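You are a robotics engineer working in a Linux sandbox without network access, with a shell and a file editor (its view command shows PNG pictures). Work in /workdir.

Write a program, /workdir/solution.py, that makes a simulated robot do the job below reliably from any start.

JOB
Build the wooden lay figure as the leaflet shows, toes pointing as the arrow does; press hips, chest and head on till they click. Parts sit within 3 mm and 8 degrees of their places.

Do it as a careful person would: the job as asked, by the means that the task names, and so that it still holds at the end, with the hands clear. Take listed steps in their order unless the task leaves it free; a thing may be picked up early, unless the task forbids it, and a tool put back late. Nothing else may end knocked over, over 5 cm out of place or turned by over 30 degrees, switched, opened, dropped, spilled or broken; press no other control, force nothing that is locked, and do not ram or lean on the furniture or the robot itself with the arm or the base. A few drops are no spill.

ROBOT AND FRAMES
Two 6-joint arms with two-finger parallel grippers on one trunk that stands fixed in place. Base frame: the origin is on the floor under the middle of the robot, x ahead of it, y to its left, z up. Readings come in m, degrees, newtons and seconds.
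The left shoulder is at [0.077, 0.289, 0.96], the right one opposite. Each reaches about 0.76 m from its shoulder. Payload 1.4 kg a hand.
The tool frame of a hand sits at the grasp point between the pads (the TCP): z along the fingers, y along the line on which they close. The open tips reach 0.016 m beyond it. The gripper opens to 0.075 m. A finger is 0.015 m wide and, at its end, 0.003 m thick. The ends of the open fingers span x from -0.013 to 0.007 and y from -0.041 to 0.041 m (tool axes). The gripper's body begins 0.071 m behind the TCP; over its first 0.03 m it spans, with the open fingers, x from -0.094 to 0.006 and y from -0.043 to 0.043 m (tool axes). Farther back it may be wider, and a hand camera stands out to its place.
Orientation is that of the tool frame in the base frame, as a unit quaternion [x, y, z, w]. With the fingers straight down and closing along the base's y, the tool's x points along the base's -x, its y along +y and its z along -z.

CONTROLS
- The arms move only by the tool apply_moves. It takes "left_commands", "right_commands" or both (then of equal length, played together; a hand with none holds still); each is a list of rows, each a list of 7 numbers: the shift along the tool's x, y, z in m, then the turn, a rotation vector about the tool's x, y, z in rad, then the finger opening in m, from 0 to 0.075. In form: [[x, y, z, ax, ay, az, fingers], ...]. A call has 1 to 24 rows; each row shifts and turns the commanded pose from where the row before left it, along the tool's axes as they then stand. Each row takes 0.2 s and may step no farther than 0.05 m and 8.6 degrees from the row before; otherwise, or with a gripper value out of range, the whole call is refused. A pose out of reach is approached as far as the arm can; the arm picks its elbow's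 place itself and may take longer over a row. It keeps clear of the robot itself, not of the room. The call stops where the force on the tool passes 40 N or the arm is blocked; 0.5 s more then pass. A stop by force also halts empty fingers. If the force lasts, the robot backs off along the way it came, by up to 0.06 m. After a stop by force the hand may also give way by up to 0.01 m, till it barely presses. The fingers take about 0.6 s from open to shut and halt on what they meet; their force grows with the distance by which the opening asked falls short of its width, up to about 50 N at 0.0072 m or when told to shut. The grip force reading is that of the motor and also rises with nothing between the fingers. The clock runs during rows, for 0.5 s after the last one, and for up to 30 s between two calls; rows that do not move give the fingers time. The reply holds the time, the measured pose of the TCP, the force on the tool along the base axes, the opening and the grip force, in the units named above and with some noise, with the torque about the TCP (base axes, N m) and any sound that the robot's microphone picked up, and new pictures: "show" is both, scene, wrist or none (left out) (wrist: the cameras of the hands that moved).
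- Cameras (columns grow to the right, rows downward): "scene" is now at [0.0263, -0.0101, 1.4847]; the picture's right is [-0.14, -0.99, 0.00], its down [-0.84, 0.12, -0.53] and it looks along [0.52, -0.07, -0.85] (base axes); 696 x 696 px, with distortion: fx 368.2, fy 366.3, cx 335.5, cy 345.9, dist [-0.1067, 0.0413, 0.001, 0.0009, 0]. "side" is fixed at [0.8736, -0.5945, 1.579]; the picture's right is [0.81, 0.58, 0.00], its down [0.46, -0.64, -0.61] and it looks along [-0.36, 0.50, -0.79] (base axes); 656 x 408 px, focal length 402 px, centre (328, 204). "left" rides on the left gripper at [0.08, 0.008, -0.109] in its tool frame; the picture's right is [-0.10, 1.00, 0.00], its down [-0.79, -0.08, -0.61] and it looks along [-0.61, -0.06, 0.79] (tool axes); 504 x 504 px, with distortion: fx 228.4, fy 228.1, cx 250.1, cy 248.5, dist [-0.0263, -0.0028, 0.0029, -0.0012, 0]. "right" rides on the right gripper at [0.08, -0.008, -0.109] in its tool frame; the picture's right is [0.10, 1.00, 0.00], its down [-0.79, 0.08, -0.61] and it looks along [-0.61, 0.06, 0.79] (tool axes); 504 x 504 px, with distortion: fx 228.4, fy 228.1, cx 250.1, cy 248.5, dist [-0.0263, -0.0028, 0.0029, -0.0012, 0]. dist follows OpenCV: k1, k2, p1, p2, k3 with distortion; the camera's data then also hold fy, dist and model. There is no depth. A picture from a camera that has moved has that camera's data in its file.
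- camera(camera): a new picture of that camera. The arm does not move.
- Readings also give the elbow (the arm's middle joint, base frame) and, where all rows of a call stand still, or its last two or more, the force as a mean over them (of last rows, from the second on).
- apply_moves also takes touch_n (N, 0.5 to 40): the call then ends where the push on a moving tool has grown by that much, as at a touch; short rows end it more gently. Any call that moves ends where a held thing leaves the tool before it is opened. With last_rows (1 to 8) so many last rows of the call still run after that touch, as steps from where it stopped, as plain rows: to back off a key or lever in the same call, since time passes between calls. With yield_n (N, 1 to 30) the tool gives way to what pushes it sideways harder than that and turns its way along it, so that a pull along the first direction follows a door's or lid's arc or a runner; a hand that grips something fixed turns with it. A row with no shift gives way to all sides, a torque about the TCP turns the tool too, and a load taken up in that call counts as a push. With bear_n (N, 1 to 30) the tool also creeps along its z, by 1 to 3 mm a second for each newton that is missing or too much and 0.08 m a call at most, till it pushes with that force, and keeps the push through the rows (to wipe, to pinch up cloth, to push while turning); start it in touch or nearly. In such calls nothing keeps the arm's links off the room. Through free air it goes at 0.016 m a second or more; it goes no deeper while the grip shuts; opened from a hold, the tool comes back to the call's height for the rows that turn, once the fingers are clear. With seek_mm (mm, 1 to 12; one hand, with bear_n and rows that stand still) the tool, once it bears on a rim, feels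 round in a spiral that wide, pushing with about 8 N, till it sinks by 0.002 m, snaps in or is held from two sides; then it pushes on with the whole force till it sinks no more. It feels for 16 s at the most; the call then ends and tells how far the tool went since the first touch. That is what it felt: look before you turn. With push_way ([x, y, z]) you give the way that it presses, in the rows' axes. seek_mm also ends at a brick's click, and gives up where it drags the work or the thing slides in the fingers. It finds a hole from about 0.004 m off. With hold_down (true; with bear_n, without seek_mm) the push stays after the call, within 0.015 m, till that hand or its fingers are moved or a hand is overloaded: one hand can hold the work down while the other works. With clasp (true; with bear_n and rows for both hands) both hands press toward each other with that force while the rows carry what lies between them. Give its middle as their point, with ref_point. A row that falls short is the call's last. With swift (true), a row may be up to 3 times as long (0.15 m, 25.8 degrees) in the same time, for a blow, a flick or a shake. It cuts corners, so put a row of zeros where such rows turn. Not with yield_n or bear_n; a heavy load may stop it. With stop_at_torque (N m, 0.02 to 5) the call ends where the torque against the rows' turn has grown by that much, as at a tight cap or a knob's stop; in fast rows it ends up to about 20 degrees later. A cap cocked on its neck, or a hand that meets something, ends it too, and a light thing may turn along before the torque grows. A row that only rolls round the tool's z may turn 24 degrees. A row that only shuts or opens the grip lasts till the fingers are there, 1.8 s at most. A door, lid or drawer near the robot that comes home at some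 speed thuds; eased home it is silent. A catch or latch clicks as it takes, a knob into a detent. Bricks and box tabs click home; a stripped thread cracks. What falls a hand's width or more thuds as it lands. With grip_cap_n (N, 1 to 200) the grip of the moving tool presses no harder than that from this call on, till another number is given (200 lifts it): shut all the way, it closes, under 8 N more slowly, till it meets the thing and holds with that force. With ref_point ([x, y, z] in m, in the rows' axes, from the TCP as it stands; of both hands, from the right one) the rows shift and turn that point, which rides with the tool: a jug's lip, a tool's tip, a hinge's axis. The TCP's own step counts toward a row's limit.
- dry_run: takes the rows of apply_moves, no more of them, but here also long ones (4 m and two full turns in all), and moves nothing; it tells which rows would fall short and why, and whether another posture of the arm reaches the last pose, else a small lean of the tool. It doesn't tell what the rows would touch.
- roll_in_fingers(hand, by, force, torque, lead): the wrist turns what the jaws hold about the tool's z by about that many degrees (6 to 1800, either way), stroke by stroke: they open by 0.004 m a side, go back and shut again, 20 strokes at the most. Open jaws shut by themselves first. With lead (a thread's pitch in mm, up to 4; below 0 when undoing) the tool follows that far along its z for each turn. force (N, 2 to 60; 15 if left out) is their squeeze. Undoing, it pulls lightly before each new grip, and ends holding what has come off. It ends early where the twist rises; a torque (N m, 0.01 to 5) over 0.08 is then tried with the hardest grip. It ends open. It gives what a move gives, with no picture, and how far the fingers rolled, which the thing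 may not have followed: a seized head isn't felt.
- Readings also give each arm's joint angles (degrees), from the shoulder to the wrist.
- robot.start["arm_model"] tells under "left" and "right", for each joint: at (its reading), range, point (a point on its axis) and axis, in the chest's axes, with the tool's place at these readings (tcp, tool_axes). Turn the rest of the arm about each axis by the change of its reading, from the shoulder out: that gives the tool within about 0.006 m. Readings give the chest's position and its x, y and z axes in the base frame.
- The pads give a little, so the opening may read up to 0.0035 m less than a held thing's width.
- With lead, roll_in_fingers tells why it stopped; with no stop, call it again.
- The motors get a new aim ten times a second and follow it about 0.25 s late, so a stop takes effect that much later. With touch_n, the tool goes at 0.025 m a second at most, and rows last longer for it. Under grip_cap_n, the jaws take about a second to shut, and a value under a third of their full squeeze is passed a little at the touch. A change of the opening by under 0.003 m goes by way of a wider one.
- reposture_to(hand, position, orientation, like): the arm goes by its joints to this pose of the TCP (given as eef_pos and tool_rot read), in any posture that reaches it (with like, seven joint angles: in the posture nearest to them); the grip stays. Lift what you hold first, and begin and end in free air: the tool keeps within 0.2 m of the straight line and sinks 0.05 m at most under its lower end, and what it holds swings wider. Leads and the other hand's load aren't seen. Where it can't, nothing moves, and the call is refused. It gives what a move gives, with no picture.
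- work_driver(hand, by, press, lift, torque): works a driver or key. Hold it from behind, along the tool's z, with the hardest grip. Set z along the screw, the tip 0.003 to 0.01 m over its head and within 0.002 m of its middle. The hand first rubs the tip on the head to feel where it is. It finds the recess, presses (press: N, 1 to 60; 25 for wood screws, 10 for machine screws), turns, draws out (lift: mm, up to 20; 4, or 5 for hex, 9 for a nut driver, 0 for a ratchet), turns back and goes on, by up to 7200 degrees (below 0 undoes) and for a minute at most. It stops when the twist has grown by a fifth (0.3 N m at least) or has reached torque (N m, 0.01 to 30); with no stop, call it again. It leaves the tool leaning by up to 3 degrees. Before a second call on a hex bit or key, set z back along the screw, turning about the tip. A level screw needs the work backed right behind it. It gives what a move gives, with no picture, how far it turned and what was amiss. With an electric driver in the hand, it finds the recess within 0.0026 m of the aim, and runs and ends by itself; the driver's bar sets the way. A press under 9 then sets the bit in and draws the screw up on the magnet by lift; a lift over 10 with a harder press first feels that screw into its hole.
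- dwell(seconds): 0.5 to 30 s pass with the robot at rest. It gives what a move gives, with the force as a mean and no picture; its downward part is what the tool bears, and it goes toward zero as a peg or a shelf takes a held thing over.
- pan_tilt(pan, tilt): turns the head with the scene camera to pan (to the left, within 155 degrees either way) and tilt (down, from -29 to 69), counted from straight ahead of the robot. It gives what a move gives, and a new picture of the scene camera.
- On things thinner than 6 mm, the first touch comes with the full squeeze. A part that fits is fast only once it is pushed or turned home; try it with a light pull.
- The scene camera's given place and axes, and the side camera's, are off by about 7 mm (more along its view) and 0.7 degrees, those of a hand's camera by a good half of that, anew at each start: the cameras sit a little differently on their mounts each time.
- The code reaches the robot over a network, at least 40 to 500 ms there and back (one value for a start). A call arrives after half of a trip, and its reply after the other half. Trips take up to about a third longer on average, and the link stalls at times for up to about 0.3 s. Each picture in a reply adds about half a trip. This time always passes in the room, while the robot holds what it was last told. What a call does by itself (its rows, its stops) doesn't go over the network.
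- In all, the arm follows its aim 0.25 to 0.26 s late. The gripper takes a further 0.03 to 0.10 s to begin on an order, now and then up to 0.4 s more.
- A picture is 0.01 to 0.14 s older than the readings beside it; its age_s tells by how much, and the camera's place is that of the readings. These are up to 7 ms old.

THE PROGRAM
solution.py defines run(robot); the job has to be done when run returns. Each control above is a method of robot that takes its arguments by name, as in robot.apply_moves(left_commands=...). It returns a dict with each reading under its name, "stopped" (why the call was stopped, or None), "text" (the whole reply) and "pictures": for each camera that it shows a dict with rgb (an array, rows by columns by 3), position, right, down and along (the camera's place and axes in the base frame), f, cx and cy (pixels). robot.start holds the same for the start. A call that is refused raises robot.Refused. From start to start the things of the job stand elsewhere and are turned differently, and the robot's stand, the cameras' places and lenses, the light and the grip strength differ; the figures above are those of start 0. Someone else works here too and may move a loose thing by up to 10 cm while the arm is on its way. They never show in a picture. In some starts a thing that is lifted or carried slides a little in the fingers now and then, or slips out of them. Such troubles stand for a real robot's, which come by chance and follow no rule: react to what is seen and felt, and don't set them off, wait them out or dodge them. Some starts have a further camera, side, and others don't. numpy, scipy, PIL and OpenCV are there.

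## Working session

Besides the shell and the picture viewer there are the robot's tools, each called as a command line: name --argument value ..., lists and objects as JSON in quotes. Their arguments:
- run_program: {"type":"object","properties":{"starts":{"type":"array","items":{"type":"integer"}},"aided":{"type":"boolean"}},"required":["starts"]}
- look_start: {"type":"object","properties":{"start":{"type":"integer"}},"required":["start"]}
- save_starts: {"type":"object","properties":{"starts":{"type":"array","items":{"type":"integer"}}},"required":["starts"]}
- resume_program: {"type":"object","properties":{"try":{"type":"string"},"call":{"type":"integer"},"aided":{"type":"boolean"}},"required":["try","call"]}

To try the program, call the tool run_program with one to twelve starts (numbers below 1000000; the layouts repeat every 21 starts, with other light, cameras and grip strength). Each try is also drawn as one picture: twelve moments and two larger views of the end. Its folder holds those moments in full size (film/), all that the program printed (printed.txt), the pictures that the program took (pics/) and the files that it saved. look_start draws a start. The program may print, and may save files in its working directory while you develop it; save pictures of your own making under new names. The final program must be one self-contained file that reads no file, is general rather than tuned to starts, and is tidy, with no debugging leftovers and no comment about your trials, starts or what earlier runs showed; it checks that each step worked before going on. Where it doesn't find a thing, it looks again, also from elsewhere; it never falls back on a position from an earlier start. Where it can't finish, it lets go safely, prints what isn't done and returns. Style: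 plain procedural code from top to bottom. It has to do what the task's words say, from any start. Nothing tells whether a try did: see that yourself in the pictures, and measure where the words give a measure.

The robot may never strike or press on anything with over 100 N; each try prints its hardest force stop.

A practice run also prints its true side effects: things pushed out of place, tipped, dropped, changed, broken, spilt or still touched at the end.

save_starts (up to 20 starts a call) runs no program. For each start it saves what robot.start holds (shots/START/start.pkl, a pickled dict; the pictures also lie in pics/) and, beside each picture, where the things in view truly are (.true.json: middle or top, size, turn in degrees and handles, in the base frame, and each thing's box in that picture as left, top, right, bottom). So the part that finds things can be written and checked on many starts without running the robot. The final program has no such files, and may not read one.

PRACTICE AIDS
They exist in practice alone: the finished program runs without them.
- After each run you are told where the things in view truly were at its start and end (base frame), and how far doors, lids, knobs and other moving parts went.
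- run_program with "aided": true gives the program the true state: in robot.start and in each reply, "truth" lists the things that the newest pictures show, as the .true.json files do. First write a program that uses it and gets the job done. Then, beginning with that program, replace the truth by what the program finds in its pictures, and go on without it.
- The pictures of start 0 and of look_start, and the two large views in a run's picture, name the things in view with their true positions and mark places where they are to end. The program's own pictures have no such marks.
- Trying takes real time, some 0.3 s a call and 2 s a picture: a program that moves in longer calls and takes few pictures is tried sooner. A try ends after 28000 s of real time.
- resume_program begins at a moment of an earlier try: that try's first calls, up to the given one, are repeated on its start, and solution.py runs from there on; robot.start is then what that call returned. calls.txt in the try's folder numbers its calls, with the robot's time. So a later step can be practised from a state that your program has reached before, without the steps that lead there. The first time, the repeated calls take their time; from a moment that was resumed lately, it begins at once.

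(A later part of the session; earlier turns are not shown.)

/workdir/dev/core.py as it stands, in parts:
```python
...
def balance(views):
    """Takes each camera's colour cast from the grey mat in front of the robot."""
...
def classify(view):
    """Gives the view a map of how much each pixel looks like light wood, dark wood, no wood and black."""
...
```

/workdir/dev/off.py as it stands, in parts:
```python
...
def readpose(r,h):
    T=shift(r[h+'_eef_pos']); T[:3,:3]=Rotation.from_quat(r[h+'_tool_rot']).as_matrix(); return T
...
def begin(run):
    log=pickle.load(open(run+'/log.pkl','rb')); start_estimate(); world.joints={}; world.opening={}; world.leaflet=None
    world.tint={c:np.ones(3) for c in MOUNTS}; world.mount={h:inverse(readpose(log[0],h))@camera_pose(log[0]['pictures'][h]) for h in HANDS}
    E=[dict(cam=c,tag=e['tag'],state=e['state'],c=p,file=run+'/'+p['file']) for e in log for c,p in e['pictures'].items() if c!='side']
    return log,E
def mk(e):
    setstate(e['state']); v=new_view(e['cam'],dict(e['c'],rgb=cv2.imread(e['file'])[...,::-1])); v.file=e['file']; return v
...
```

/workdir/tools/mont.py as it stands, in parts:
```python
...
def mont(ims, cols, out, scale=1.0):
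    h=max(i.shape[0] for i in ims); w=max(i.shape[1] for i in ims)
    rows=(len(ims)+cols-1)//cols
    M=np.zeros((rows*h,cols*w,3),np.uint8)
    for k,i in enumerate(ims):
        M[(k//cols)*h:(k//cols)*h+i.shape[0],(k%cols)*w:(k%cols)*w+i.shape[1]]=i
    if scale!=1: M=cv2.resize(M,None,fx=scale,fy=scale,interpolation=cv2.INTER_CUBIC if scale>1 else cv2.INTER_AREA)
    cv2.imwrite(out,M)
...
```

View /workdir/view/a.png

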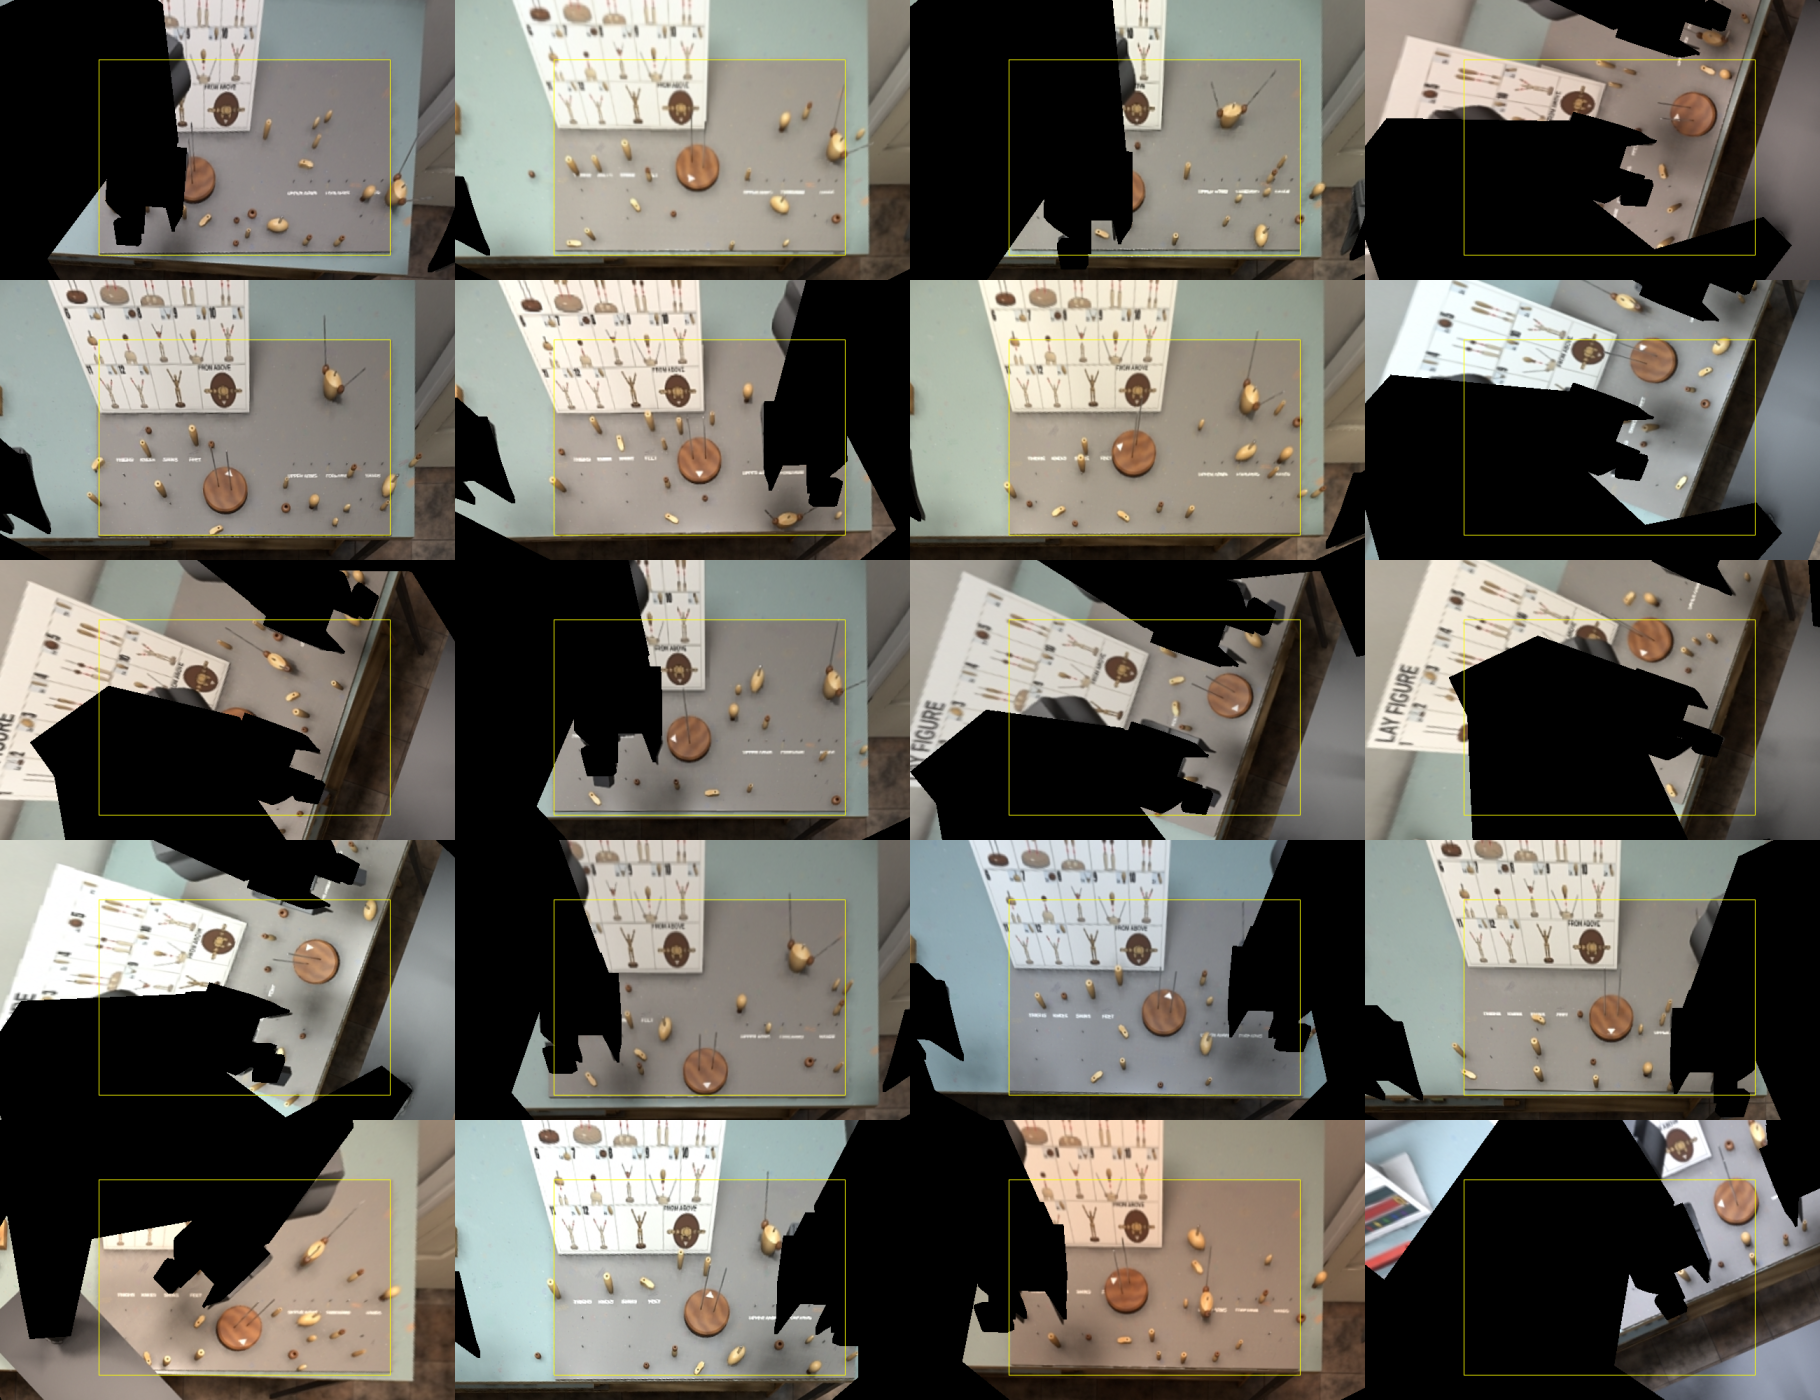

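View /workdir/view/b.png

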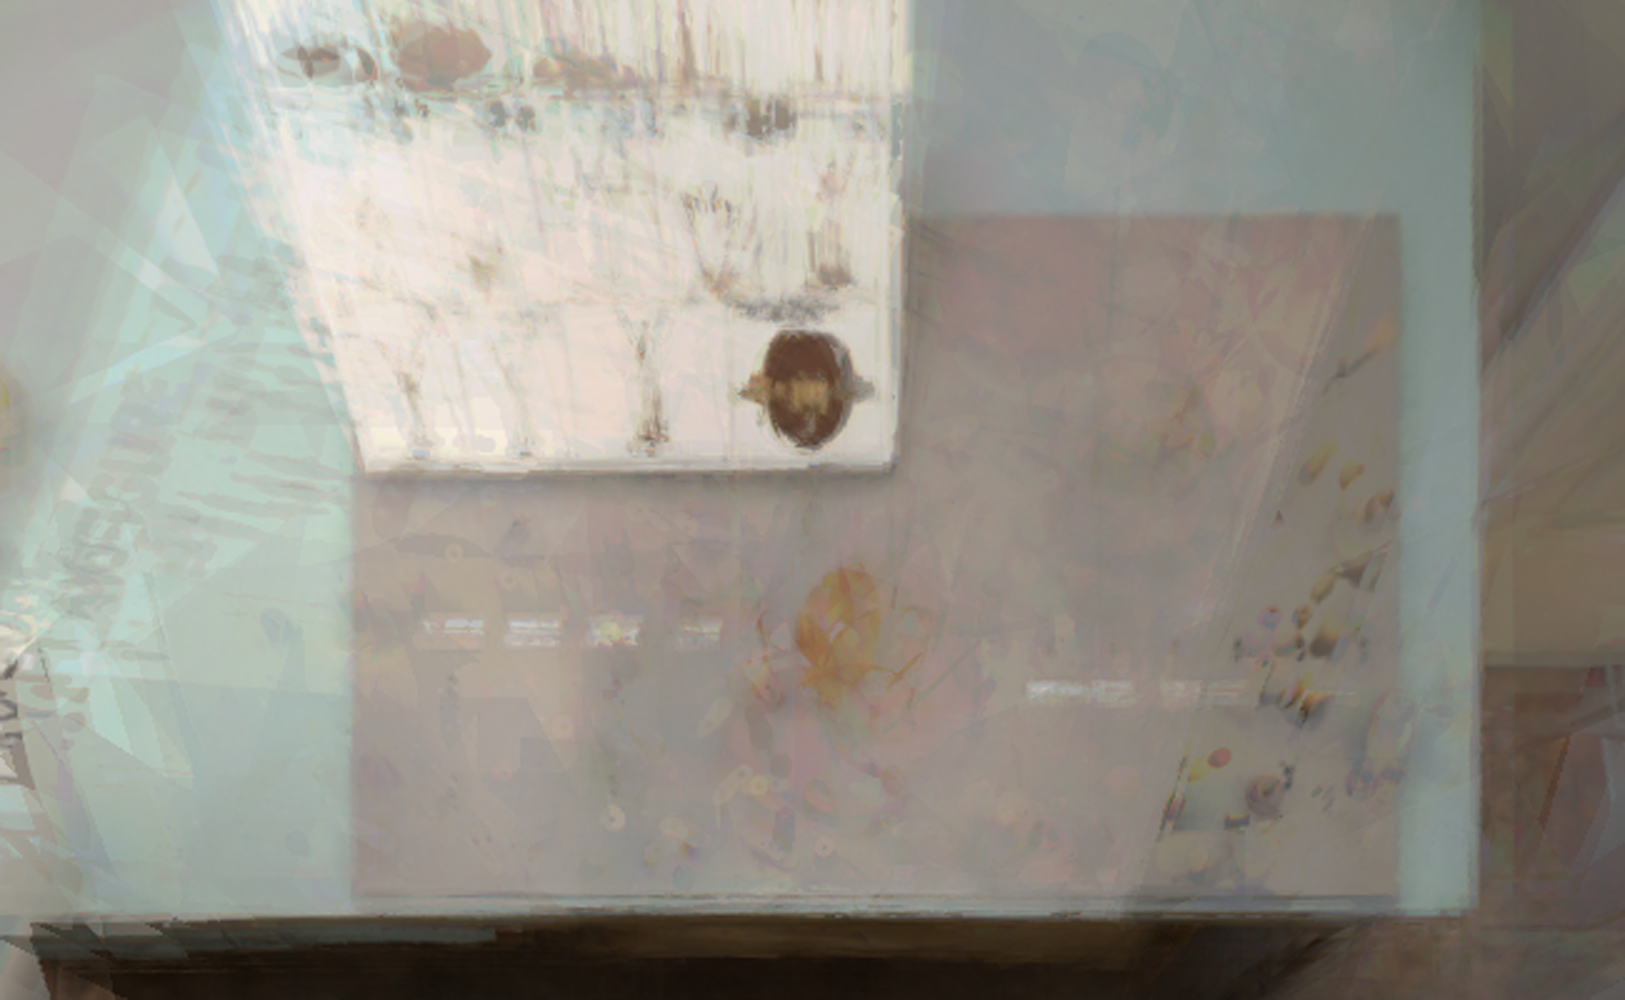

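```bash
cd /workdir; cat > dev/t6.py <<'E'
from off import *
ims=[]
for st in (0,4,13):
    log,E=begin(f'runs/004_start{st}')
    e=[e for e in E if e['tag']=='scene'][0]; C=[e for e in E if e['tag']=='cal']; V=[mk(x) for x in (e,C[3],C[20],C[27])]
    balance([mk(x) for x in [e]+C[::3]])
    for v in V:
        classify(v); a=cv2.resize(v.rgb[...,::-1],(440,440)); b=cv2.resize(v.material[...,:3],(440,440))
        ims+= [a,b]
mont(ims,4,'view/a.png',.8)
for e in C: 
    T=readpose(e['state'],e['cam']); print(e['cam'],np.array(e['c']['position']),np.array(e['c']['along']))
E
python dev/t6.py
```

```text
left [0.34 0.03 1.01] [ 0.8   0.42 -0.43]
left [0.33 0.07 1.1 ] [ 0.4   0.58 -0.71]
left [0.25 0.03 1.06] [ 0.89  0.31 -0.34]
left [0.26 0.11 1.02] [ 0.8   0.32 -0.5 ]
left [0.41 0.14 1.02] [ 0.73 -0.49 -0.47]
left [0.41 0.15 1.06] [ 0.8  -0.35 -0.49]
left [0.39 0.21 1.04] [ 0.54 -0.56 -0.62]
left [0.4  0.27 1.11] [ 0.56 -0.74 -0.37]
left [0.45 0.23 1.05] [ 0.59 -0.62 -0.52]
left [0.47 0.24 1.01] [ 0.49 -0.81 -0.33]
left [0.49 0.31 1.02] [ 0.28 -0.74 -0.61]
left [0.34 0.44 0.99] [ 0.38 -0.88 -0.27]
left [0.41 0.33 1.03] [-0.11 -0.85 -0.51]
left [0.26 0.33 1.08] [ 0.52 -0.82 -0.23]
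left [0.38 0.24 1.03] [ 0.88 -0.26 -0.39]
left [ 0.23 -0.07  1.06] [ 0.68  0.61 -0.42]
right [ 0.28 -0.09  1.06] [ 0.37  0.7  -0.61]
right [ 0.26 -0.21  1.01] [ 0.84  0.22 -0.5 ]
right [ 0.29 -0.24  1.08] [ 0.94  0.17 -0.31]
right [ 0.27 -0.37  1.05] [ 0.73  0.06 -0.68]
right [ 0.29 -0.32  1.02] [ 0.79  0.55 -0.26]
right [ 0.34 -0.33  1.06] [ 0.46  0.83 -0.32]
right [ 0.36 -0.46  1.11] [ 0.15  0.68 -0.72]
right [ 0.31 -0.44  1.09] [ 0.18  0.82 -0.54]
right [ 0.25 -0.04  1.1 ] [ 0.81  0.25 -0.52]
right [ 0.18 -0.01  1.06] [ 0.94  0.07 -0.33]
right [ 0.18 -0.07  1.05] [ 0.88 -0.11 -0.47]
right [ 0.26 -0.09  1.02] [ 0.92  0.23 -0.32]
right [ 0.34 -0.17  0.98] [ 0.92 -0.25 -0.29]
right [ 0.34 -0.24  1.04] [ 0.65 -0.36 -0.67]
right [ 0.31 -0.    1.02] [ 0.74 -0.54 -0.39]
right [0.35 0.01 1.  ] [ 0.58 -0.76 -0.3 ]
```

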